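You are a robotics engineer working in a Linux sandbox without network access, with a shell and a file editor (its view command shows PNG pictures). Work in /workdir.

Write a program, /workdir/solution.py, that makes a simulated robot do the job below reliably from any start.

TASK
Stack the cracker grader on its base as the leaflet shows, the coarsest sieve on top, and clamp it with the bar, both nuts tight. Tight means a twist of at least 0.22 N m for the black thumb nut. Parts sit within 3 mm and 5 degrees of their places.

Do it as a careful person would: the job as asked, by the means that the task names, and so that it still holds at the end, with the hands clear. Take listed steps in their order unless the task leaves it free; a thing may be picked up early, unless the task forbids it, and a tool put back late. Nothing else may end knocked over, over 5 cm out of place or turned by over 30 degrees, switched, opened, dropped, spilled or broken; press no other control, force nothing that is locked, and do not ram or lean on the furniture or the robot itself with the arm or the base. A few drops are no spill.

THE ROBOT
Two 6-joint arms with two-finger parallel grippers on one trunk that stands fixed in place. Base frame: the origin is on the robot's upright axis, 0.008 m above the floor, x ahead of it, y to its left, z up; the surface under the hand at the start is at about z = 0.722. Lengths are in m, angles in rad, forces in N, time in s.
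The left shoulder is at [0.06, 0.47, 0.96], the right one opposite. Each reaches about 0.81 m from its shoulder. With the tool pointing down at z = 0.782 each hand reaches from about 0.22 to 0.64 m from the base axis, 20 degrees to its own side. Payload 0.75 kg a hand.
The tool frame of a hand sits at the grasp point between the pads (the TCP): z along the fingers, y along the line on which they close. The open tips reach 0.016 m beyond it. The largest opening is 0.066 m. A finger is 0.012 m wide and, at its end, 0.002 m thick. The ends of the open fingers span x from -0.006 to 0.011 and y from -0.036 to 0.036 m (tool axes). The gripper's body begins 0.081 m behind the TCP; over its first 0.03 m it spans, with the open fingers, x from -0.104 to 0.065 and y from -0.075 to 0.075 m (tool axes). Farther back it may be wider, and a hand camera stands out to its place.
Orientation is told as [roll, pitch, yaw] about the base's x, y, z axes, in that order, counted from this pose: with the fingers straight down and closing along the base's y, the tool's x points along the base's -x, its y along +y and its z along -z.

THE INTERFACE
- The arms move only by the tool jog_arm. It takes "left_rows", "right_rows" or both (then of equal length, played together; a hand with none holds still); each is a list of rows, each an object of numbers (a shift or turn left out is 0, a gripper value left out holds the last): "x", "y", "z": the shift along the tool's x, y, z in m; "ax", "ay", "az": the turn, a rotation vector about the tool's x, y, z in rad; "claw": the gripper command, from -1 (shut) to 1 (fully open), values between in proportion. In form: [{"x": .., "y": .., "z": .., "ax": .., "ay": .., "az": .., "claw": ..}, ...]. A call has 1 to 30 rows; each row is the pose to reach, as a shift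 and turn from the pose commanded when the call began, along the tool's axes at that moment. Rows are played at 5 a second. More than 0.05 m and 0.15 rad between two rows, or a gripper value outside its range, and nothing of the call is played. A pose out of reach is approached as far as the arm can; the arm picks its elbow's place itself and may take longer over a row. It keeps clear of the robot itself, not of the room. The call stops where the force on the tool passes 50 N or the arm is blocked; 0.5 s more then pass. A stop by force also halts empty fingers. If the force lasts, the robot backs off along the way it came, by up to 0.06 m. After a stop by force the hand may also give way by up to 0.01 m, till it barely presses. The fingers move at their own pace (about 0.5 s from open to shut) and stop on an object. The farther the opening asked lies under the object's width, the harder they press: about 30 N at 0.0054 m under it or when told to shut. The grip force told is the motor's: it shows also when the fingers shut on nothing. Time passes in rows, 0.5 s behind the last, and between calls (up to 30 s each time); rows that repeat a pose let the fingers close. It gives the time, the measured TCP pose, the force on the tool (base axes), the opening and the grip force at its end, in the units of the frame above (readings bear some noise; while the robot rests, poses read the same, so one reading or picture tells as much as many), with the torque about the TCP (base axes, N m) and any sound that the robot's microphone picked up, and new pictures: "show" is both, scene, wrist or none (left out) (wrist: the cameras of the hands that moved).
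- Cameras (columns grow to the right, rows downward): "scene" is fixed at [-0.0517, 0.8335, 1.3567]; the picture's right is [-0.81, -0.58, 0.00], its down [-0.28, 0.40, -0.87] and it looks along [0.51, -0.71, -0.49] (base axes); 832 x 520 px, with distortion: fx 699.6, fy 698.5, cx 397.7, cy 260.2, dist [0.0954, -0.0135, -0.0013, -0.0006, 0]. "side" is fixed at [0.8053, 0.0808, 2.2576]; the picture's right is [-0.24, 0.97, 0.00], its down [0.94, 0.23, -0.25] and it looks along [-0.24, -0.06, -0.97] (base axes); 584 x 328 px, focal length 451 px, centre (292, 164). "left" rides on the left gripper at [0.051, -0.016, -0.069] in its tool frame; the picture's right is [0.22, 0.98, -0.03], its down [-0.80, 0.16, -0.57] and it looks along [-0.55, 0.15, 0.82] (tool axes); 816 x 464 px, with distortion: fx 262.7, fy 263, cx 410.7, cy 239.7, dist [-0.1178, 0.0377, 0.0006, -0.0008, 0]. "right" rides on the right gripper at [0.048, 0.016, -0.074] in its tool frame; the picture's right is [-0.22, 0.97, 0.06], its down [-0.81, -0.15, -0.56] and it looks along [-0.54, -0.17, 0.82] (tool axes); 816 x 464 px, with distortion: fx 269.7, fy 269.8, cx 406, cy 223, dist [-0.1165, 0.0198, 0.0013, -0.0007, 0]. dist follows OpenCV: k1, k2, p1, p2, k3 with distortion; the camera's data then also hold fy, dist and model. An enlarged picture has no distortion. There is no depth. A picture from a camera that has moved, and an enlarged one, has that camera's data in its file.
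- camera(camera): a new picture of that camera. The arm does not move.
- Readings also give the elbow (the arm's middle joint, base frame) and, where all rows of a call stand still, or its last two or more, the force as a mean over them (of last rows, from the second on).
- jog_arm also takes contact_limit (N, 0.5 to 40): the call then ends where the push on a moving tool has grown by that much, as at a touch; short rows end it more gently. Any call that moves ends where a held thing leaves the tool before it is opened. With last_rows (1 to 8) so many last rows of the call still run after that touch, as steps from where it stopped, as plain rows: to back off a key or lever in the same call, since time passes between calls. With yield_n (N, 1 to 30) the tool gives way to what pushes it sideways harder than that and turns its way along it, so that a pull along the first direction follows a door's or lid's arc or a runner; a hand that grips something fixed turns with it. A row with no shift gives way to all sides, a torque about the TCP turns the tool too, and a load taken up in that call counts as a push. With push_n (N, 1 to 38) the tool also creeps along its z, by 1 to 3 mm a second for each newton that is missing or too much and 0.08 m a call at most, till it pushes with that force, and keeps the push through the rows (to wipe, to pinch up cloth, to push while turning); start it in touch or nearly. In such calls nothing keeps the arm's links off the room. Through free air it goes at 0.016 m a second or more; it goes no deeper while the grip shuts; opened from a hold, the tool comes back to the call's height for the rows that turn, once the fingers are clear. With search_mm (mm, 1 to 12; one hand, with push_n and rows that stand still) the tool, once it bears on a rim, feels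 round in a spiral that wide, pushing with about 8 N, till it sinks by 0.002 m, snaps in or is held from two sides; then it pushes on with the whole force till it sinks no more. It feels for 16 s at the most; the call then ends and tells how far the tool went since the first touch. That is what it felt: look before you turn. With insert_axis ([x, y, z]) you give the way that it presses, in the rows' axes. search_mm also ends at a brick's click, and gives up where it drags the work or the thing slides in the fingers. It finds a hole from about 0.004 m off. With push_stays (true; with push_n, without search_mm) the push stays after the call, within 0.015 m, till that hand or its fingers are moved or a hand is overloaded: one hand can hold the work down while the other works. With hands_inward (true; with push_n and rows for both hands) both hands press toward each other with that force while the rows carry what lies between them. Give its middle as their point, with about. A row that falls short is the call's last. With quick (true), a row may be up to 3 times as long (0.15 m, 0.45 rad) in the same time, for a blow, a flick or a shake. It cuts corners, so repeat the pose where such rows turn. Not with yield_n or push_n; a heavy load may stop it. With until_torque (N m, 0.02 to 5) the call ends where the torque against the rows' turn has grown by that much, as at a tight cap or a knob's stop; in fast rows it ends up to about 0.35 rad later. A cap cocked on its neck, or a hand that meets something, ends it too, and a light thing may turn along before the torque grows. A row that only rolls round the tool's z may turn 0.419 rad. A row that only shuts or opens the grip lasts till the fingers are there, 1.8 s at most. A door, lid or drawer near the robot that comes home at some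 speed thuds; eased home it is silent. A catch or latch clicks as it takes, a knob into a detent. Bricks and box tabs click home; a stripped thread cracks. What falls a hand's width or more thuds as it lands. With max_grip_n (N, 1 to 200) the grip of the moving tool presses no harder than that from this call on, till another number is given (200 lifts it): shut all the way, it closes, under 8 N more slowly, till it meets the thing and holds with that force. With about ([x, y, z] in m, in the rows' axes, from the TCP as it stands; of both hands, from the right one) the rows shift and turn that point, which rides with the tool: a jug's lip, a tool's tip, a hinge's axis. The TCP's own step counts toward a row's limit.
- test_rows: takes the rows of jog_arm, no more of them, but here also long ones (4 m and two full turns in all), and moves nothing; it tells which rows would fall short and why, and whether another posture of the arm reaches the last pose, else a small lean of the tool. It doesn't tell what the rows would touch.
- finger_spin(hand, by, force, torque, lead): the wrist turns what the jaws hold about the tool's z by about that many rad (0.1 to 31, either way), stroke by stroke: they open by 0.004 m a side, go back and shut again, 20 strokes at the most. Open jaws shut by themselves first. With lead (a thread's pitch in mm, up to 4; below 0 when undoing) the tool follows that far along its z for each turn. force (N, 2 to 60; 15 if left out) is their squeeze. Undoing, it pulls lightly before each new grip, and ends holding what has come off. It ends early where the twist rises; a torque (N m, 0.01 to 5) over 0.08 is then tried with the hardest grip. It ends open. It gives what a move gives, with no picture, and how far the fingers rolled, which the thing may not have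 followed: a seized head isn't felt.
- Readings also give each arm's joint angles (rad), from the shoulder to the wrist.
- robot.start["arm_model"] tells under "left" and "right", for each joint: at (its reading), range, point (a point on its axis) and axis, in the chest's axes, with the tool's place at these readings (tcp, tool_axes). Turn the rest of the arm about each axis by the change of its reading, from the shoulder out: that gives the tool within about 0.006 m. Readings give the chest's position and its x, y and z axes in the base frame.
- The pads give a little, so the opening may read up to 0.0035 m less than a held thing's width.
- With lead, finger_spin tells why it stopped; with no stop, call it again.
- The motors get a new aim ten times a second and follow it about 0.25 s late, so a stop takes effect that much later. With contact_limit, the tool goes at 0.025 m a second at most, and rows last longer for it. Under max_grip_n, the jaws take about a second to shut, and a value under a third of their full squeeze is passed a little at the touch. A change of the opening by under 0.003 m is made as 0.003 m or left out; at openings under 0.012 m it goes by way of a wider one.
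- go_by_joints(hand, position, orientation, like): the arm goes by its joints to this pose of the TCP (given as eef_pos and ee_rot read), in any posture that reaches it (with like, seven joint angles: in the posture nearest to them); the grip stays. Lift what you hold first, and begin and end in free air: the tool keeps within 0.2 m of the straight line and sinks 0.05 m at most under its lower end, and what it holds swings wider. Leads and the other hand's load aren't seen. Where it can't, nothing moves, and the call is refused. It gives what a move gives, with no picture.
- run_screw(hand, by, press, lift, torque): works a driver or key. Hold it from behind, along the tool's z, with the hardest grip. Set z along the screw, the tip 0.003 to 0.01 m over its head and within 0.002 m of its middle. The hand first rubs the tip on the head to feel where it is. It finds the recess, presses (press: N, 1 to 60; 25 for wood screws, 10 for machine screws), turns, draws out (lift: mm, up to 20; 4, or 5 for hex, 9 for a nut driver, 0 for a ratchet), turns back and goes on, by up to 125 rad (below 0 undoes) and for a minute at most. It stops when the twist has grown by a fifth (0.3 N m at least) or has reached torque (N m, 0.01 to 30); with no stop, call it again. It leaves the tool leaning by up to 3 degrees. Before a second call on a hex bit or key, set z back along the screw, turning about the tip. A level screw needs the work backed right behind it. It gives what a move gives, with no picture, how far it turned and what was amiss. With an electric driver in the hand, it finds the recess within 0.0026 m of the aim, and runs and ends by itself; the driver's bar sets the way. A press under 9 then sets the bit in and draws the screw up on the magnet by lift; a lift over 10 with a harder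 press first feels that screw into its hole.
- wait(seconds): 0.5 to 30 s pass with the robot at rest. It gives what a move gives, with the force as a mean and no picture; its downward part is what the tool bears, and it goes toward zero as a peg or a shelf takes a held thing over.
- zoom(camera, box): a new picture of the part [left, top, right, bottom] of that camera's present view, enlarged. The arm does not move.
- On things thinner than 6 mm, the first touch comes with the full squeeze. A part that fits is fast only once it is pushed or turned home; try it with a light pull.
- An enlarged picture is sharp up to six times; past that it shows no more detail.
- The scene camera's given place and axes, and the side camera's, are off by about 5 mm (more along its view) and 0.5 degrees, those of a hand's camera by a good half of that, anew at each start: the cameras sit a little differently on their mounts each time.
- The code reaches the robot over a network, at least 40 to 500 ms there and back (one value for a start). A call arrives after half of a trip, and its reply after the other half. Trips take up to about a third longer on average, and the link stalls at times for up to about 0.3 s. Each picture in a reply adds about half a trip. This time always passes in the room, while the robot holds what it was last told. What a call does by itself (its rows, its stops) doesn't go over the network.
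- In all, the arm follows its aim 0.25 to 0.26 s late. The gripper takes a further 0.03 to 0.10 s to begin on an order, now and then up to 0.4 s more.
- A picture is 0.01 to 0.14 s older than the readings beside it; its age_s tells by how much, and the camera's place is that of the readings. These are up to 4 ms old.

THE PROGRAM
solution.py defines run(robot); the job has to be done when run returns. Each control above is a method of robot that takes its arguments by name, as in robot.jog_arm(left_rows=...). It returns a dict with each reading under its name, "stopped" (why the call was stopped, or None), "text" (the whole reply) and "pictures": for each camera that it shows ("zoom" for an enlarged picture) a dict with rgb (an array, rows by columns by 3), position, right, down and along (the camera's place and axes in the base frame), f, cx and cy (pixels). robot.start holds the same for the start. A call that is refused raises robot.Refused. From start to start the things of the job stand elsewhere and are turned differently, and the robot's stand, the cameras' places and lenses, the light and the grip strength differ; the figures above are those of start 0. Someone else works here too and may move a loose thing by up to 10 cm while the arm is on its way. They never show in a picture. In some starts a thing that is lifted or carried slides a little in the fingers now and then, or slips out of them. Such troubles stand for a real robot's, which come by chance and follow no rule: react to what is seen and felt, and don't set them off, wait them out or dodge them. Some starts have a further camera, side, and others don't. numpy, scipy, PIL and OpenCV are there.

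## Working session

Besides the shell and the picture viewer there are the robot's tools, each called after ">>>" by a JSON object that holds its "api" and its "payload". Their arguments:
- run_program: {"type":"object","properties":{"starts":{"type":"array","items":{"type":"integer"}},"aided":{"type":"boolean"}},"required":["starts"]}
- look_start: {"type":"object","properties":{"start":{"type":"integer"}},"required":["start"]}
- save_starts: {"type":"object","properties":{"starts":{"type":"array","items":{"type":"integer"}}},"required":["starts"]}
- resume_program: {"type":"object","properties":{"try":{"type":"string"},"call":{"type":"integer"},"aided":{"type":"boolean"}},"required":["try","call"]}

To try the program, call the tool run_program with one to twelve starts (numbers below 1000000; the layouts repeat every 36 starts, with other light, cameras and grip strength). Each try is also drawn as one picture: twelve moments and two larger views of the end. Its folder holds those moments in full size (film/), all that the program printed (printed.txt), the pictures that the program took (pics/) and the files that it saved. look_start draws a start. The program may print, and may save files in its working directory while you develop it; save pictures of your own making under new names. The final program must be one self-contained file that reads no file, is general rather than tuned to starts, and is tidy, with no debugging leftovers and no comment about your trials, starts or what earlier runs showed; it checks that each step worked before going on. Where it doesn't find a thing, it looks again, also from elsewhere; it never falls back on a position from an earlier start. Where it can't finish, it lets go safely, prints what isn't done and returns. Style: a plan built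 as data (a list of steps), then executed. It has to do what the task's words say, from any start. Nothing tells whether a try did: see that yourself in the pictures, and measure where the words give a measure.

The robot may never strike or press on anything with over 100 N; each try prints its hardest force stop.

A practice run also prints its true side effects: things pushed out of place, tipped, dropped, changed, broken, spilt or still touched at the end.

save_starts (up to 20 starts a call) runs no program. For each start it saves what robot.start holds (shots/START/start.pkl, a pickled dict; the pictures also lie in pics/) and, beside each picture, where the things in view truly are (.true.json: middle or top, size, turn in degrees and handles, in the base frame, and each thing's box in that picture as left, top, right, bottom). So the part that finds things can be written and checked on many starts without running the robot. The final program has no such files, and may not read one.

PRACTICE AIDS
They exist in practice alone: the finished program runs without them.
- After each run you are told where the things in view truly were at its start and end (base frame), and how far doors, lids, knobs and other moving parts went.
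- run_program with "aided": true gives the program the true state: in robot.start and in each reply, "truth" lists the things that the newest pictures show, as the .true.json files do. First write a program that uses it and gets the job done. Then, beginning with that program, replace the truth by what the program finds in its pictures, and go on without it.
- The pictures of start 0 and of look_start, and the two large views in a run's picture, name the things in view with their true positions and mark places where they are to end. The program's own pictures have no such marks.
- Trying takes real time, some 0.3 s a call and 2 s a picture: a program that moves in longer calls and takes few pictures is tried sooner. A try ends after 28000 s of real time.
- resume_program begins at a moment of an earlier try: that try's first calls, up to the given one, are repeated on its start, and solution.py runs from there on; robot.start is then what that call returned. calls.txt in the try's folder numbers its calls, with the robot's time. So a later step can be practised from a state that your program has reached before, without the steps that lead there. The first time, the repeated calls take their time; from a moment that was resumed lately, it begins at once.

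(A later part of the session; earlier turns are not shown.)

```bash
cd /workdir && ls && ls src dev && wc -l src/*
```

```text
__pycache__
cache
dev
pics
runs
shots
solution.py
src
start0
dev:
__pycache__
ba.py
build.py
cal_all.py
dbg.py
design.py
draw.py
dump.py
dv
ed.py
exp.py
exp2.py
exp_nut.py
fitk.py
k.pkl
k2.pkl
kin.py
lg
m1.png
m2.png
meas.py
mk
mont.py
off.py
plot.py
rec.py
replay.py
sm
sol.py
state_at.py
t10.py
t11.py
t12.py
t13.py
t14.py
t15.py
t2.py
t20.py
t21.py
t22.py
t23.py
t24.py
t25.py
t26.py
t27.py
t28.py
t29.py
t3.py
t4.py
t5.py
t6.py
t7.py
t8.py
t9.py
tab.py
tools.py
tools_old.py
trace.py
track.py
v008.pkl

src:
a_geometry.py
b_arm.py
c_view.py
d_shapes.py
e_fit.py
f_room.py
g_grip.py
h_find.py
i_leaflet.py
j_wrench.py
k_job.py
l_plan.py
   101 src/a_geometry.py
   213 src/b_arm.py
   200 src/c_view.py
   169 src/d_shapes.py
   142 src/e_fit.py
   145 src/f_room.py
    73 src/g_grip.py
    85 src/h_find.py
    47 src/i_leaflet.py
   106 src/j_wrench.py
   576 src/k_job.py
    46 src/l_plan.py
  1903 total
```

```bash
cd /workdir && cat src/k_job.py
```

```text
# ---------------------------------------------------------------- the job

# A part's place on the base (mm): along the line of the posts, its foot's height, and how far above that it first touches.
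Seat = namedtuple("Seat", "x z entry")
LAYER_SEATS = [Seat(0, 45.6 + 28.05 * layer, 7) for layer in range(5)]
BAR_SEAT = Seat(0, 184, 22)
ONE_HANDED = (LID, NUT)

TABLE_HEIGHTS = np.arange(0.7, 0.765, 0.008)
TABLE_MIDDLE, TABLE_HALF = (0.5, 0.05), (0.32, 0.75)
LOOSE_DOUBT = doubt_of(3 * MM, 4 * MM, 0.05, 0.03)


class Job:
    """What is known of the grader, and the steps that put it together. A step raises Trouble where it
    did not work, and may then be taken again."""

    def __init__(self, robot):
        self.arms = [Arm(robot, name) for name in ("left", "right")]
        self.room = Room(self.arms, TABLE_HEIGHTS[-1])
        self.things = self.room.things
        self.base = Thing("base", BASE)
        self.layers = [Thing("pan", PAN), Thing("fine sieve", SIEVE, colour="blue"),
                       Thing("medium sieve", SIEVE, colour="yellow"), Thing("coarse sieve", SIEVE, colour="red"),
                       Thing("lid", LID, colour="black")]
        self.bar = Thing("bar", BAR)
        self.nuts = [Thing("nut", NUT, colour="black") for _ in range(2)]
        self.nut_for, self.cleared, self.astray, self.tried, self.grips_used = {}, [], set(), set(), []
        self.survey, self.surveys, self.spots, self.sheets, self.ground = [], 0, None, [], []

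    # ---- looking

    def look_around(self):
        """Pictures of the whole table, from other postures each time."""
        random, views = np.random.default_rng(self.surveys), []
        for arm in self.arms:
            self.room.rest(arm)
        for arm in self.arms:
            for posture in SURVEY + bool(self.surveys) * random.uniform(-1, 1, SURVEY.shape) * [0.1, 0, 0, 0.15, 0.1, 0.3]:
                arm.follow([on_side(arm, posture)], 1.3)
                views.append(self.room.photo(arm))
            arm.follow([on_side(arm, REST)], 1.3)
        self.surveys += 1
        return views

    def nearest_arm(self, place):
        return min(self.arms, key=lambda arm: norm(arm.shoulder - place))

    def calibrate(self):
        for arm in self.arms:
            arm.aim_anew()
            arm.follow([arm.q + [0, -0.15, 0, 0, 0.1, 0], on_side(arm, REST)])
        self.survey += self.look_around()
        self.spots, doubt = calibrate(self.arms, self.survey)
        LOG('calibrated',len(self.spots),round(doubt*1000,2))#DBG
        if doubt > 1.3 * MM:
            raise Trouble("the pictures do not tell where the hands are")

    def search_for_base(self, views):
        """Find the base's ring, or the topmost part on it, anywhere on the table; then the line of its posts."""
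        stacked = [part for part in [*self.layers, self.bar] if part.carrier is self.base]
        if stacked:
            top, above = copy.copy(stacked[-1]), stacked[-1].own
            top.ride_on(None)
            found = find(top, doubt_of(3 * MM, MM, turn=0.03), views, [], TABLE_MIDDLE, TABLE_HALF, [top.place[2]])
        else:
            top, above = Thing("ring", RING, scale=self.base.scale, colour="black"), np.eye(4)
            found = find(top, doubt_of(2 * MM, 4 * MM, size=0.04), views, [], TABLE_MIDDLE, TABLE_HALF, TABLE_HEIGHTS)
        if not found:
            return False
        options = []
        for yaw in np.arange(0, 180, 15) * DEG if top.shape.round else (0, np.pi):
            self.base.pose, self.base.scale = top.pose @ frame(about(Z, yaw)) @ inv(above), top.scale
            options.append((search(self.base, doubt_of(tilt=0.005, turn=0.08), views, self.things), self.base.pose))
        self.base.pose = max(options, key=score_of)[1]
        return recognise(self.base, doubt_of(2 * MM, 2 * MM, 0.01, 0.02, 0 if stacked else 0.02), views, self.things)

    def find_base(self):
        if not self.search_for_base(self.survey):
            self.survey = self.look_around()
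            raise Trouble("the base is not to be seen")
        self.room.table = self.base.place[2]
        self.sheets = standing_sheets(self.spots, self.room.table)
        self.room.obstacles += self.sheets
        self.things.append(self.base)
        self.ground += list(self.base.at(grid((-90, 90), (-65, 65), [0])))

    def search_for(self, part, views, middle, half, heights=(MM, BOARD + MM)):
        """Find a loose part; it is taken to lie level unless it clearly rests on an edge."""
        if not find(part, LOOSE_DOUBT, views, self.things, middle, half, self.room.table + np.array(heights)):
            return False
        turn = part.pose[:3, :3]
        if not part.shape.round:
            along = unit(turn[:, 0] * [1, 1, abs(turn[2, 0]) > 1.5 * DEG])
            turn = np.c_[along, unit(np.cross(Z, along)), unit(np.cross(along, np.cross(Z, along)))]
        elif tilt_of(part.pose) * part.radius < 4.5 * MM:
            turn = np.eye(3)
        part.pose = frame(turn, part.at(Z * part.shape.face / MM)) @ frame(shift=-Z * part.shape.face * part.scale)
        LOG('found',part.name,part.place*1000,round(tilt_of(part.pose)/DEG,1),TRUE(part))#DBG
        return True

    def find_parts(self):
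        for part in [*self.layers[::-1], self.bar, *self.nuts]:
            if part not in self.things:
                part.scale = self.base.scale
                if not self.search_for(part, self.survey, TABLE_MIDDLE, TABLE_HALF):
                    self.survey = self.look_around()
                    raise Trouble(f"the {part.name} is not to be seen")
                self.things.append(part)
                self.ground.append(part.place)

    def read_leaflet(self):
        for distance, elevation in ((0.4, 0.7), (0.3, 1.0), (0.5, 0.45)):
            for sheet in sorted(self.sheets, key=lambda sheet: norm(sheet.place - self.base.place)):
                points = sheet.at(grid((-200, -100, 0, 100, 200), (-130, -50, 30, 110), [5]))
                arm = self.nearest_arm(sheet.place)
                self.room.travel(arm, self.room.vantage(arm, points, distance, elevation, facing=sheet.pose[:3, 2]))
                upper = upper_colour(sheet, self.room.photo(arm, points), self.things)
                if upper:
                    self.layers[1:3] = sorted(self.layers[1:3], key=lambda sieve: sieve.colour == upper)
                    return
        self.survey += self.look_around()
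        self.sheets = standing_sheets(calibrate(self.arms, self.survey)[0], self.room.table)
        self.room.obstacles[1:] = self.sheets
        raise Trouble("the leaflet does not show the sieves' order")

    def seat_pose(self, seat, like=None):
        """The pose of a part on a seat, turned about the base's axis as the pose `like` is."""
        yaw = 0 if like is None else yaw_of(inv(self.base.pose) @ like)
        if seat == BAR_SEAT:
            yaw = np.pi * np.round(yaw / np.pi)
        return frame(self.base.pose[:3, :3] @ about(Z, yaw), self.base.at([seat.x, 0, seat.z]))

    def measure_base(self, size=0.0):
        """Look at the base closely, from three sides, and give the pictures; where it is gone, look for it."""
        for _ in range(2):
            free = [arm for arm in self.arms if not arm.held]
            views = self.room.look([free[0], free[-1], free[0]], self.base.outline, 0.28, 0.5, self.base)
            for aside, turn in ((2 * MM, 0.02), (8 * MM, 0.1)):
                if recognise(self.base, doubt_of(aside, MM, 0.006, turn, size), views, self.things, least=0.65):
                    for thing in self.things:
                        thing.scale = self.base.scale
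                    self.astray.discard(self.base)
                    LOG('base',self.base.place*1000,self.base.pose[:2,2]/DEG,round(yaw_of(self.base.pose)/DEG,1),round(self.base.scale,4),TRUE(self.base),STACK(self))#DBG
                    return views
            self.put_back()
            if not self.search_for_base(self.look_around()):
                break
        raise Trouble("the base is not to be seen")

    def find_again(self, part):
        """Look for a part where it was, then around there, then all over the table."""
        arm = self.nearest_arm(part.place)
        for hand in self.arms:
            self.room.rest(hand)
        arm.open_to(WIDEST)
        around = np.r_[part.place[:2], self.room.table] + grid((-0.15, 0, 0.15), (-0.15, 0, 0.15), [0.02])
        views = self.room.look([arm] * 3, np.vstack([around, part.place]), 0.3, 1.1, part)
        raised_up = part.place[2] > self.room.table + 0.03
        anywhere = np.arange(0.02, self.base.height, 0.012)
        if not (raised_up and recognise(part, LOOSE_DOUBT, views, self.things) or self.search_for(part, views, part.place, 0.16)):
            views += self.look_around()
            if not (self.search_for(part, views, TABLE_MIDDLE, TABLE_HALF) or self.search_for(part, views, part.place, 0.25, anywhere)):
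                raise Trouble(f"the {part.name} is not to be seen")
        self.astray.discard(part)

    def gauge(self, arm, part, seat, looks):
        """Compare a part with its seat in the arm's picture, and in the other hand's from `looks` new places
        (with none, from where it is)."""
        other, small = self.room.other(arm), part.shape is NUT
        points = np.vstack([part.outline, raised(part.pose, -0.04)[:3, 3]])
        if not small:
            points = np.vstack([points, self.base.outline[self.base.local(self.base.outline)[:, 2] > (seat.z - 60) * MM]])
        own = [self.room.photo(arm, points if small else None)]
        views = self.room.look([other] * looks, points, *((0.16, 0.2) if small else (0.22, 0.5)), part, unlike=own)
        return self.compare(part, seat, (views or [self.room.photo(other, points)]) + own)

    def compare(self, part, seat, views):
        """Fit a part and the base to the same pictures; gives how far the part is from its seat: aside, above and in tilt."""
        base_doubt, undo = doubt_of(MM, 0.4 * MM, 0.001, 0.005), remember(self.things)
        before=[self.base.pose]#DBG
        for doubt in (doubt_of(1.5 * MM, 1.5 * MM, 0.025, 0.015), doubt_of(5 * MM, 5 * MM, 0.12, 0.04)):
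            search(self.base, 1.5 * base_doubt, views, self.things)
            search(part, doubt, views, self.things)
            match = refine({self.base: base_doubt, part: doubt}, views, self.things, 2 * VIEW_DOUBT)
            miss = step_to(self.seat_pose(seat, part.pose), part.pose)
            LOG('gauge',part.name,'%.2f'%match,'base',step_to(before[0],self.base.pose)[[0,1,2,5]]*1000,'miss',miss[:5+(not part.shape.round)]*1000,MISS(part,self.base,seat))#DBG
            if match > 0.5:
                return norm(miss[:2]), miss[2], norm(miss[3:])
            undo()
        self.astray.add(self.base)
        raise Trouble(f"the {part.name} and the base are not seen where they should be")

    # ---- taking and putting

    def reach_for(self, arm, part, grip):
        """Bring the open fingers around a part, looking at it on the way."""
        whole = self.base if part.carrier is self.base else part
        arm.open_to(HANDLES[part.shape].opening * MM)
        self.room.travel(arm, arm.ik(raised(part.pose @ grip, HOVER)))
        for height, doubt in ((0.6 * HOVER, doubt_of(2.5 * MM, 1.5 * MM, 0, 0.02)), (0, doubt_of(MM, 0.7 * MM, 0, 0.01))):
            view = self.room.photo(arm, surroundings(part) if part.shape is NUT else None)
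            if not recognise(whole, doubt, [view], self.things, by_colour=height > 0):
                self.astray.add(whole)
                raise Trouble(f"the {part.name} is not where it was")
            if height:
                arm.glide(raised(part.pose @ grip, height))
                arm.settle(raised(part.pose @ grip, height), 2 * MM, 4)
                arm.glide(part.pose @ grip)
        miss = arm.settle(part.pose @ grip, MM, 6)
        LOG('around',part.name,step_to(part.pose@grip,arm.pose)*1000)#DBG
        if miss > 3 * MM:
            self.astray.add(part)
            raise Trouble(f"the fingers do not get around the {part.name}")

    def take(self, part, move):
        arm, part.pose = move.arm, move.start
        LOG('take',part.name,arm.name,'effort %.2f'%move.effort,'lean',round(180-tilt_of(move.grip)/DEG))#DBG
        self.reach_for(arm, part, move.grip)
        if part.place[2] < self.room.table + 0.03:
            self.cleared.append(frame(about(Z, yaw_of(part.pose)), part.place))
        self.astray.add(part)
        self.grips_used.append((part, arm, move.grip))
        arm.open_to(0)
        LOG('shut',round(arm.opening*1000,1))#DBG
        if not has_in_fingers(arm, part):
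            raise Trouble(f"the fingers missed the {part.name}")
        giver = part.carrier
        arm.hold(part)
        if giver in self.arms:
            giver.held = None
            self.let_go(giver, part)
            self.room.rest(giver)
        else:
            arm.glide(raised(arm.pose, 0.03))
        self.check_hold(arm)

    def hand_over(self, part, give, take):
        self.room.travel(give.arm, give.arm.ik(give.goal @ inv(part.own)))
        self.check_hold(give.arm)
        give.arm.settle(give.goal, 2 * MM, 4)
        self.take(part, take._replace(start=part.pose @ inv(give.goal) @ take.start))

    def check_hold(self, arm):
        """See that the part is still in the fingers, and how it lies in them."""
        part = arm.held
        if not has_in_fingers(arm, part):
            raise Trouble(f"the {part.name} slipped out of the fingers")
        view = self.room.photo(arm, part.outline if part.shape is NUT else None)
        for doubt in (doubt_of(2.5 * MM, 1.5 * MM, 0.005, 0.02), doubt_of(5 * MM, 5 * MM, 0.1, 0.05)):
            if recognise(part, doubt, [view], self.things, by_colour=False):
                return

    def let_go(self, arm, part):
        arm.ease()
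        if arm.held:
            arm.hold(None)
        arm.open_to((HANDLES[part.shape].width * part.scale + 13) * MM)
        arm.back_off()

    def set_down(self, arm, place):
        """Lower the held part onto the bar, or onto the table or a board, whichever it meets."""
        part = arm.held
        self.room.travel(arm, arm.ik(raised(place, 0.03) @ inv(part.own)))
        self.check_hold(arm)
        arm.settle(raised(place, 0.02), 2 * MM, 4)
        if place[2, 3] > self.room.table + 0.03:
            feel_down(arm, place, MM)
        else:
            for height in np.arange(0.006, -0.02, -0.004):
                arm.glide(raised(place, height) @ inv(part.own), learn=False)
                LOG('lower',round(height*1000),step_to(place,part.pose)*1000)#DBG
                if part.place[2] > place[2, 3] + height + 4 * MM:
                    break
        self.let_go(arm, part)
        part.pose = frame(about(Z, yaw_of(part.pose)), part.place)
        LOG('set down',part.place*1000,TRUE(part))#DBG
        views = [self.room.photo(arm)] + self.room.look([arm], surroundings(part), 0.22, 0.8, part)
< truncated lines 279-293 >
...s(self.room, arm, part, place, 0.03, inv(part.own)[None])
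                    if np.isfinite(effort.min()) and self.gap_around(part, place) > 0:
                        self.set_down(arm, alike(part, place)[effort.argmin()])
                        break
                else:
                    raise Trouble(f"there is no place to set the {part.name} down")

    def free_places(self, part):
        """Places between the arms where the table has room for a round part and shows no edge, each with a cost."""
        middle = np.array([0.42, 0, self.room.table + BOARD / 2])
        cells = level_cells(middle, 0.4) + Z * middle[2]
        views = self.room.look(self.arms, middle + grid((-0.15, 0, 0.15), (-0.25, 0, 0.25), [0]), 0.4, 1.2)
        edges, shown = chart(views, cells, self.things)
        rough = np.where(shown, ndimage.gaussian_filter(abs(edges), 1), 0.55)
        hull = cv2.convexHull(np.array(self.ground, np.float32)[:, :2].copy())
        options, chosen = [], []
        for point in middle + grid(np.arange(-0.2, 0.2, 0.015), np.arange(-0.24, 0.25, 0.015), [0]):
            outside = -cv2.pointPolygonTest(hull, tuple(point[:2]), True)
            if outside < part.radius + 8 * MM and (gap := self.gap_around(part, frame(shift=point))) > 0.01:
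                roughness = rough[norm(cells - point) < part.radius + 8 * MM].max()
                far = sum(max(norm((point - arm.shoulder)[:2]) - 0.52, 0) ** 2 for arm in self.arms)
                cost = (8 if part.shape is NUT else 2) * roughness ** 2 + 0.5 * max(1.5 - gap / 0.015, 0)
                if outside < 0 or roughness < 0.4:
                    options.append((cost + 50 * far + max(1 - gap / 0.06, 0), cost, point))
        for _, cost, point in sorted(options, key=score_of):
            if len(chosen) < 30 and all(norm(point - other[:3, 3]) > 0.025 for _, other in chosen):
                chosen.append((cost, frame(shift=point)))
        im=cv2.cvtColor((rough*400).clip(0,255).astype(np.uint8),8); [cv2.circle(im,tuple(((p[1::-1,3]-cells[0,0,1::-1])/CELL).astype(int).tolist()),2,(0,255-min(255,int(c*200)),255),-1) for c,p in chosen]; cv2.imwrite(f'rough{self.arms[0].robot.n}.png',im[::-1,::-1])#DBG
        return chosen

    def passing_places(self, part):
        """Where a part can change hands, each place with a cost and the room that each hand has there.

        A part with room for two hands is passed in the air, each hand keeping to its side; the others are set down.
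        """
        if part.shape not in ONE_HANDED:
            for x, y, z in grid((0.3, 0.35, 0.4), (-0.1, -0.05, 0, 0.05, 0.1), (0.1, 0.18, 0.26)):
                place, parted = frame(about(Z, np.pi / 2), (x, y, self.room.table + z)), copy.copy(self.room)
                parted.obstacles = parted.obstacles + [Thing("border", Shape(boxes=[(4, 500, -300, 500)]), place)]
                if self.gap_around(part, place) > 0.035:
                    yield 0.3 + z + 2 * (0.4 - x), place, parted
            return
        for cost, place in self.free_places(part):
            yield cost, place, self.room
        if self.bar.carrier is self.base:
            for x in range(-45, 46, 15):
                yield 0.5, self.seat_pose(Seat(x, NUT_ON_BAR, 0)), self.room

    def moves_to(self, part, seat):
        """For each arm: the efforts of its grips at a seat. A grip that has been tried on this part counts as harder."""
        goal, found = self.seat_pose(seat), {}
        for arm in self.arms:
            found[arm] = efforts(self.room, arm, part, goal, seat.entry * MM + 0.02)
            for grip in [used[2] for used in self.grips_used if used[:2] == (part, arm)]:
                found[arm] += 0.5 * (norm(step_to(grips_on(part), grip)[:, None]) < 0.1)
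            if part.shape is NUT:
                sweep = sweeps(self.room, arm, part, goal, grips_on(part))
                found[arm] += np.where(sweep > 3.5 * NOTCH, 0.4 / np.clip(sweep, NOTCH, 3), np.inf)
        return goal, found

    def fetch(self, part, seat, passed=False):
        """Take a part with a hand that reaches its seat; where that is awkward, the other hand passes it on."""
        if part in self.astray:
            self.find_again(part)
        goal, puts = self.moves_to(part, seat)
        takes = {arm: efforts(self.room, arm, part, part.pose) for arm in self.arms}
        ways = [(move.effort, move) for move in (best_move(arm, part, part.pose, takes[arm], goal, puts[arm]) for arm in self.arms)]
        if min(ways, key=score_of)[0] > 2.1 and not passed:
            for cost, place, room in self.passing_places(part):
                there = {arm: efforts(room, arm, part, place) for arm in self.arms}
                for giver, taker in (self.arms, self.arms[::-1]):
                    give = best_move(giver, part, part.pose, takes[giver], place, there[giver])
                    take = best_move(taker, part, place, there[taker], goal, puts[taker])
                    ways.append((cost + give.effort + take.effort, give, take))
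            LOG('relay? direct %.2f best %.2f'%(min(ways[:2],key=score_of)[0],min(ways,key=score_of)[0]),min(ways,key=score_of)[1].goal[:3,3])#DBG
        effort, move, *onward = min(ways, key=score_of)
        if np.isinf(effort):
            self.astray.add(part)
            raise Trouble(f"no hand can bring the {part.name} to its place")
        self.take(part, move)
        if onward and part.shape in ONE_HANDED:
            self.set_down(move.arm, move.goal)
            self.fetch(part, seat, passed=True)
        elif onward:
            self.hand_over(part, move, *onward)

    def lower_onto(self, part, seat):
        """Bring a part onto its seat and keep hold of it; gives the arm."""
        if self.base in self.astray:
            self.measure_base()
        if not any(arm.held for arm in self.arms):
            self.fetch(part, seat)
        arm, = [arm for arm in self.arms if arm.held]
        entry, on_stud = seat.entry * part.scale * MM, part not in self.layers
        grips = inv(part.own)[None]
        effort = efforts(self.room, arm, part, self.seat_pose(seat), entry + 0.015, grips)[0]
        if part.shape is NUT:
            effort += 0.4 / np.clip(sweeps(self.room, arm, part, self.seat_pose(seat), grips)[0], 0.01, 3)
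        if np.isinf(effort.min()):
            self.put_back()
            raise Trouble(f"the {part.name} lies badly in the fingers")
        turned = alike(part, self.seat_pose(seat))[effort.argmin()]

        def above(height):
            return raised(self.seat_pose(seat, turned), height)

        self.room.travel(arm, arm.ik(above(entry + 0.015) @ inv(part.own)))
        self.check_hold(arm)
        for _ in range(3):
            arm.glide(above(entry + 9 * MM) @ inv(part.own))
            self.gauge(arm, part, seat, 1 + on_stud)
            below = [layer for layer in self.layers if layer.carrier is self.base and not on_stud]
            off_centre = (below[-1].place - self.base.at(Z * (seat.z - 28))) * [0.6, 0.6, 0] if below else np.zeros(3)
            feel_down(arm, frame(shift=off_centre) @ above(0), entry)
            aside, height, _ = self.gauge(arm, part, seat, 0)
            if aside < (2.3 if part.shape is NUT else 4) * MM and height < (1 if part.shape is NUT else 3) * MM:
                if not on_stud:
                    arm.settle(above(0.5 * MM), 0.9 * MM, 4)
                return arm
            arm.glide(raised(arm.pose, entry + 0.016 - height))
            arm.settle(above(entry + 0.016), 2 * MM, 3)
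        self.put_back()
        raise Trouble(f"the {part.name} does not go onto its place")

    def sits(self, part, seat):
        """Whether a part lies on its seat; a little more leeway is given once it has been set right."""
        miss = step_to(self.seat_pose(seat, part.pose), part.pose)
        return norm(miss[:2]) < (2.8 if part in self.tried else 2) * MM and abs(miss[2]) < 2 * MM and norm(miss[3:]) < 2.5 * DEG

    def fit(self, part, seat):
        if part in self.astray and not part.carrier:
            self.find_again(part)
        if part.carrier or not self.sits(part, seat):
            again = norm(part.place - self.seat_pose(seat)[:3, 3]) < 5 * MM
            arm = self.lower_onto(part, seat)
            self.let_go(arm, part)
            self.gauge(arm, part, seat, 0)
            self.astray.discard(part)
            if again:
                self.tried.add(part)
        if not self.sits(part, seat):
            raise Trouble(f"the {part.name} does not sit right")
        part.ride_on(self.base)
        part.own = frame(about(Z, yaw_of(part.own)), [*part.own[:2, 3], seat.z * part.scale * MM])
        LOG('fitted',part.name,TRUE(self.base),STACK(self))#DBG

    def stack(self, layer):
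        self.fit(self.layers[layer], LAYER_SEATS[layer])

    def lay_bar(self):
        self.fit(self.bar, BAR_SEAT)

    def put_on_stud(self, nut, x):
        """Note that a nut is on the stud at x, as high as it was seen."""
        nut.ride_on(self.base)
        nut.own = frame(about(Z, yaw_of(nut.own)), [x * nut.scale * MM, 0, nut.own[2, 3]])

    def start_nut(self, x):
        """Set a nut on the stud at x and give it half a turn."""
        seat = Seat(x, NUT_ON_STUD, 1.7)
        spare = [nut for nut in self.nuts if nut.carrier is not self.base]
        nut = self.nut_for.setdefault(x, min(spare, key=lambda nut: norm(nut.place - self.seat_pose(seat)[:3, 3])))
        if nut in self.astray and not nut.carrier:
            self.find_again(nut)
        if nut.carrier or norm((nut.place - self.seat_pose(seat)[:3, 3]) * [1, 1, 0.3]) > 3 * MM:
            arm = self.lower_onto(nut, seat)
            self.room.rest(self.room.other(arm))
            grip = inv(nut.own)
            arm.hold(None)
            self.put_on_stud(nut, x)
            try:
                wrench = Wrench(self.room, arm, nut, raised(grip, -MM))
                wrench.run_down(wrench.turn_left - np.pi)
                wrench.let_go()
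            finally:
                nut.ride_on(None)
            aside, _, tilt = self.gauge(arm, nut, seat, 1)
            if aside > 2 * MM or tilt > 8 * DEG:
                raise Trouble("the nut has not taken the thread")
        self.put_on_stud(nut, x)
        self.astray.discard(nut)

    def nut_gap(self, x):
        """Look at the base, and see how far the nut at x is above the bar."""
        nut, views = self.nut_for[x], self.measure_base()
        views += self.room.look(self.arms, surroundings(nut), 0.18, 0.3, nut)
        nut.ride_on(None)
        self.astray.add(nut)
        aside, gap, _ = self.compare(nut, Seat(x, NUT_ON_BAR, 0), views)
        if aside > 2 * MM:
            raise Trouble("the nut is not on its stud")
        self.put_on_stud(nut, x)
        self.astray.discard(nut)
        return gap

    def tighten_nut(self, x):
        nut = self.nut_for[x]
        if nut.carrier is not self.base:
            self.start_nut(x)
        if self.base in self.astray:
            self.nut_gap(x)
        moves = []
        for arm in self.arms:
            take = efforts(self.room, arm, nut, nut.pose) + 3 / (sweeps(self.room, arm, nut, nut.pose, grips_on(nut)) + 0.01)
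            moves.append(best_move(arm, nut, nut.pose, take))
        _, arm, grip, nut.pose, _ = min(moves, key=score_of)
        self.room.rest(self.room.other(arm))
        self.astray.add(self.base)
        self.reach_for(arm, nut, grip)
        wrench = Wrench(self.room, arm, nut, grip)
        wrench.run_down(4)
        twist = wrench.tighten()
        wrench.let_go()
        gap = self.nut_gap(x)
        LOG('tightened %.2f gap %.2f left %.1f'%(twist,gap*1000,wrench.turn_left),TRUE(nut),TRUE(self.base))#DBG
        if twist < TIGHT + 0.06 or gap > 1.2 * MM:
            raise Trouble("the nut is not tight on the bar")

    def nudge_lid(self):
        """Push the lid, and with it the layers below, to the middle with the side of the shut fingers."""
        lid = self.layers[-1]
        x, y, z = lid.own[:3, 3]
        rim = Thing("lid's rim", BESIDE_LID, self.base.pose @ frame(about(Z, np.arctan2(-x, y)), z * Z), lid.scale)
        rim.ride_on(self.base)
        askew = (wrap(np.arange(0, 6.28, NOTCH)) / 0.55) ** 4
        moves = [best_move(arm, rim, rim.pose, efforts(self.room, arm, rim, rim.pose) + askew) for arm in self.arms]
        effort, arm, grip, rim.pose, _ = min(moves, key=score_of)
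        LOG('nudge',arm.name,'%.2f'%effort,round(180-tilt_of(grip)/DEG),rim.pose[:2,1])#DBG
        if effort > 12:
            raise Trouble("no hand can nudge the lid to the middle")
        self.reach_for(arm, rim, grip)
        gap = (HANDLES[BESIDE_LID].y * lid.scale - 5) * MM - lid.radius
        for share in (0.3, 0.55, 0.75, 0.9, 1):
            arm.settle(rim.pose @ frame(shift=-share * gap * Y) @ grip, 0.7 * MM, 3)
            LOG('push',step_to(np.eye(4),inv(rim.pose)@arm.pose@inv(grip))[:3]*1000,round(gap*1000,1),STACK(self))#DBG
        arm.glide(raised(rim.pose @ grip, 5 * MM))
        arm.back_off()

    def line_up(self):
        """See that no layer has crept aside within its play."""
        for _ in range(3):
            if norm(self.layers[-1].own[:2, 3]) > 2 * MM:
                try:
                    self.nudge_lid()
                except Trouble:
                    self.recover()
                self.measure_base()
        if max(norm(layer.own[:2, 3]) for layer in self.layers) > 3 * MM:
            raise Trouble("the layers do not stand in line")

    # ---- after trouble, and at the end

    def recover(self):
        """Note what has left the fingers, and free the hands."""
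        for arm in self.arms:
            arm.ease()
            if arm.held and not has_in_fingers(arm, arm.held):
                arm.held.pose = frame(shift=[*arm.held.place[:2], self.room.table])
                arm.hold(None)
            if not arm.held:
                arm.open_to(min(arm.opening + 0.012, WIDEST))
            if self.room.clearance(arm, arm.q, arm.opening, arm.held) < 0.02:
                arm.back_off()

    def withdraw(self):
        self.put_back()
        for arm in self.arms:
            self.room.travel(arm, on_side(arm, REST))


def feel_down(arm, seat, entry):
    """Lower the held part onto a seat in short steps, each of which also corrects its aim, as far as it goes."""
    part = arm.held
    for height, tries in ((7, 2), (5, 2), (3.5, 3), (2, 5)):
        arm.settle(raised(seat, entry + height * MM), 0.8 * MM, tries)
        LOG('near',height,step_to(raised(seat,entry),part.pose)[:3]*1000)#DBG
    heights = [part.place[2] - seat[2, 3]]
    for count in range(20):
        if heights[-1] < 0.3 * MM or count > 2 and max(heights[-4:]) < heights[-1] + MM:
            break
        step = 5 * MM if heights[-1] < entry - 3 * MM else 2 * MM
        arm.settle(raised(seat, max(heights[-1] - step, -1.2 * MM)), 0.8 * MM, 1)
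        heights.append(part.place[2] - seat[2, 3])
        LOG('down',step_to(seat,part.pose)[:3]*1000)#DBG
```

```bash
cd /workdir && sed -n 275,297p src/k_job.py; cat src/l_plan.py src/g_grip.py; grep -n "BESIDE_LID" src/*; cat dev/mk dev/sm dev/lg
```

```text
        self.let_go(arm, part)
        part.pose = frame(about(Z, yaw_of(part.pose)), part.place)
        LOG('set down',part.place*1000,TRUE(part))#DBG
        views = [self.room.photo(arm)] + self.room.look([arm], surroundings(part), 0.22, 0.8, part)
        if recognise(part, doubt_of(3 * MM, 2 * MM, turn=0.03), views, self.things):
            self.astray.discard(part)

    def gap_around(self, part, place):
        """How far a part would be from all other things at that place."""
        points = carry(place @ inv(part.pose), np.vstack([part.outline, part.place]))
        return min(thing.distance(points).min() for thing in self.things + self.room.obstacles if thing is not part)

    def put_back(self):
        """Set what the hands hold down where it, or else another part, has lain, or between such places."""
        between = [frame(shift=(a + b) / 2) for a, b in itertools.combinations(self.ground, 2)]
        for arm in self.arms:
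            if part := arm.held:
                for place in self.cleared[::-1] + [place for place in between if self.gap_around(part, place) > 0.01]:
                    effort = efforts(self.room, arm, part, place, 0.03, inv(part.own)[None])
                    if np.isfinite(effort.min()) and self.gap_around(part, place) > 0:
                        self.set_down(arm, alike(part, place)[effort.argmin()])
                        break
                else:
# ---------------------------------------------------------------- the plan

Step = namedtuple("Step", "words action arguments", defaults=[()])
PLAN = [
    Step("calibrate the arms", Job.calibrate),
    Step("find the base", Job.find_base),
    Step("find the parts", Job.find_parts),
    Step("read the sieves' order from the leaflet", Job.read_leaflet),
    Step("measure the base", Job.measure_base, [0.015]),
    Step("set the pan on the base", Job.stack, [0]),
    Step("set the first sieve on the pan", Job.stack, [1]),
    Step("set the second sieve on the first", Job.stack, [2]),
    Step("set the coarse sieve on top", Job.stack, [3]),
    Step("put the lid on", Job.stack, [4]),
    Step("lay the bar over the studs", Job.lay_bar),
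    Step("start the first nut", Job.start_nut, [POST]),
    Step("tighten the first nut", Job.tighten_nut, [POST]),
    Step("start the second nut", Job.start_nut, [-POST]),
    Step("tighten the second nut", Job.tighten_nut, [-POST]),
    Step("see that the layers stand in line", Job.line_up),
]
WITHDRAWAL = Step("take the hands away", Job.withdraw)
ATTEMPTS = 7


def carry_out(step, job, robot):
    """Take a step, again after trouble; whether it worked."""
    for attempt in range(ATTEMPTS):
        try:
            step.action(job, *step.arguments)
            return True
        except (Trouble, robot.Refused) as trouble:
            print(f"Trouble at '{step.words}': {trouble}")
            _tb.print_exc(-3,file=_sys.stdout) if 'reach' in str(trouble) or 'way' in str(trouble) else 0#DBG
            with contextlib.suppress(Trouble, robot.Refused):
                job.recover()
    return False


def run(robot):
    job, left = Job(robot), list(PLAN)
    while left and carry_out(left[0], job, robot):
        left.pop(0)
    if not carry_out(WITHDRAWAL, job, robot):
        left.append(WITHDRAWAL)
    print("Not done: " + "; ".join(step.words for step in left) if left else "The grader is stacked and clamped.")
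# ---------------------------------------------------------------- choosing grips

# How the fingers take each shape, closing along its y (mm): where, between which heights, how wide
# it is there and how far they open around it.
Handle = namedtuple("Handle", "xs y low top width opening")
BY_THE_WALL = Handle([0], 61.2, 17, 35, 3, 28)
HANDLES = {PAN: BY_THE_WALL, SIEVE: BY_THE_WALL, LID: Handle([0], 0, 13, 24, 30, 50),
           BAR: Handle([-44, -22, 0, 22, 44], 0, 3, 11, 26, 44), NUT: Handle([0], 0, 3, 12, 29.5, 46),
           BESIDE_LID: Handle([0], 76, 3, 9, 0, 0)}
LEANS = np.unique(np.outer([-1, 1], [0, 7.5, 15, 22.5, 30, 37, 42, 45.5, 49, 52.5])) * DEG
NOTCH = 10 * DEG
HOVER = 0.04

Move = namedtuple("Move", "effort arm grip start goal")


def grips_on(thing):
    """The tool's poses in the thing's frame, for every place and lean and either way round."""
    handle = HANDLES[thing.shape]
    x, lean, flip = grid(handle.xs, LEANS, (0, np.pi)).T
    z = handle.low + 6.5 * abs(np.sin(lean))
    tips = np.c_[x + (z - handle.top) * np.tan(lean), np.full(len(z), handle.y), z] * thing.scale * MM
    return frame(about(Y, lean) @ about(Z, flip) @ FINGERS_DOWN, tips) @ frame(shift=-FINGERTIP)


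def has_in_fingers(arm, thing):
    width = HANDLES[thing.shape].width * thing.scale * MM
    return max(width - 5 * MM, 0.6 * MM) < arm.opening < width + 6 * MM


def alike(thing, pose):
    """The poses in which a thing looks the same as in this one, turned clockwise by one notch after another."""
    return pose @ frame(about(-Z, np.arange(0, 6.28, NOTCH if thing.shape.round else np.pi)))


def efforts(room, arm, thing, pose, height=HOVER, grips=None):
    """How awkward each grip is at each alike pose, when it is reached from `height` above; inf where it cannot be done.

    The margins are narrower for a thing that is in the hand already.
    """
    handle, (least_slack, least_gap) = HANDLES[thing.shape], (-0.06, 1.5 * MM) if thing is arm.held else (0, 3 * MM)
    tools = alike(thing, pose) @ (grips_on(thing) if grips is None else grips)[:, None]
    postures = arm.ik(raised(tools, np.linspace(0, height, int(height / 0.025) + 2)[:, None, None]))
    slack = arm.slack(postures).min(0)
    usable = (slack > least_slack) & (np.ptp(postures, axis=0).max(-1) < 1)
    gaps = np.zeros(slack.shape)
    gaps[usable] = np.min([room.clearance(arm, postures[:, usable], opening * MM, thing, precise=True)
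                           for opening in {handle.width, handle.opening}], (0, 1))
    effort = 3 * np.maximum(0.5 - slack, 0) ** 2 + 0.15 * abs(postures[0, ..., 3]) + 3 * np.maximum(1 - gaps / 0.02, 0) ** 2
    return np.where(gaps > least_gap, effort, np.inf)


def sweeps(room, arm, nut, pose, grips):
    """How far each grip can turn a nut clockwise from each alike pose."""
    postures = arm.ik(alike(nut, pose) @ grips[:, None])
    easy = efforts(room, arm, nut, raised(pose, -4 * MM), 6 * MM, raised(grips, 4 * MM)) < 1.7
    onward = easy & np.roll(easy, -1, 1) & (abs(np.roll(postures, -1, 1) - postures).max(-1) < 0.4)
    return NOTCH * np.cumprod([np.roll(onward, -count, 1) for count in range(28)], 0).sum(0)


def best_move(arm, thing, start, take, goal=None, put=None):
    """The easiest grip for taking a thing at `start` and putting it at `goal`, given the efforts at both.

    An upright hand is preferred, with its camera well above the thing.
    """
    if goal is None:
        goal, put = start, np.zeros_like(take)
    grips = grips_on(thing)
    lean, eye = np.pi - tilt_of(grips), carry(grips, arm.mount[:3, 3])[:, 2] - thing.height
    total = take.min(1) + put.min(1) + 1.5 * lean ** 2 + 1.5 * lean ** 4 + 400 * carry(grips, FINGERTIP)[:, 0] ** 2
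    total += np.where(eye > 0.012, 3 * np.maximum(1 - eye / 0.04, 0) ** 2, np.inf)
    best = total.argmin()
    return Move(total[best], arm, grips[best], alike(thing, start)[take[best].argmin()], alike(thing, goal)[put[best].argmin()])
src/d_shapes.py:98:BESIDE_LID = copy.copy(LID)
src/g_grip.py:9:           BESIDE_LID: Handle([0], 76, 3, 9, 0, 0)}
src/k_job.py:515:        rim = Thing("lid's rim", BESIDE_LID, self.base.pose @ frame(about(Z, np.arctan2(-x, y)), z * Z), lid.scale)
src/k_job.py:524:        gap = (HANDLES[BESIDE_LID].y * lid.scale - 5) * MM - lid.radius
#!/bin/bash
# mk [run step]  -> solution.py with harness; prints the call to resume from
cd /workdir; python3 dev/build.py dev/rec.py dev/tools.py dev/dbg.py
if [ -n "$1" ]; then n=$(grep "^STEP $2 " runs/$1/log.txt | awk '{print $(NF-3)}'); sed -i "s/^RESUME=None/RESUME=('$1',$2,$n)/" solution.py; echo resume $1 call $n; fi
python3 -m py_compile solution.py
#!/bin/bash
# sm NNN : summary of a batch
for d in /workdir/runs/$1_*; do echo "== $(basename $d) $(tail -1 $d/calls.txt | cut -d' ' -f1-3) $(grep 'real time' $d/log.txt | cut -d. -f1)"; grep -E "^Trouble|Error|GAVE|tightened|\[call" $d/log.txt | sed -E 's/ +/ /g; s/\[ /[/g' | cut -c1-${2:-170} | head -${3:-14}; grep " base \[" $d/log.txt | grep -v gauge| tail -1 | sed -E 's/.*T\(/  end T(/'; done
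#!/bin/bash
d=$(ls -d /workdir/runs/$1* | tail -1); grep -v -E "\[0. 0. 0. 0. 0. 0. 0.\]|^settle" $d/log.txt | sed -E 's/ +/ /g; s/\[ /[/g'; tail -1 $d/calls.txt
```

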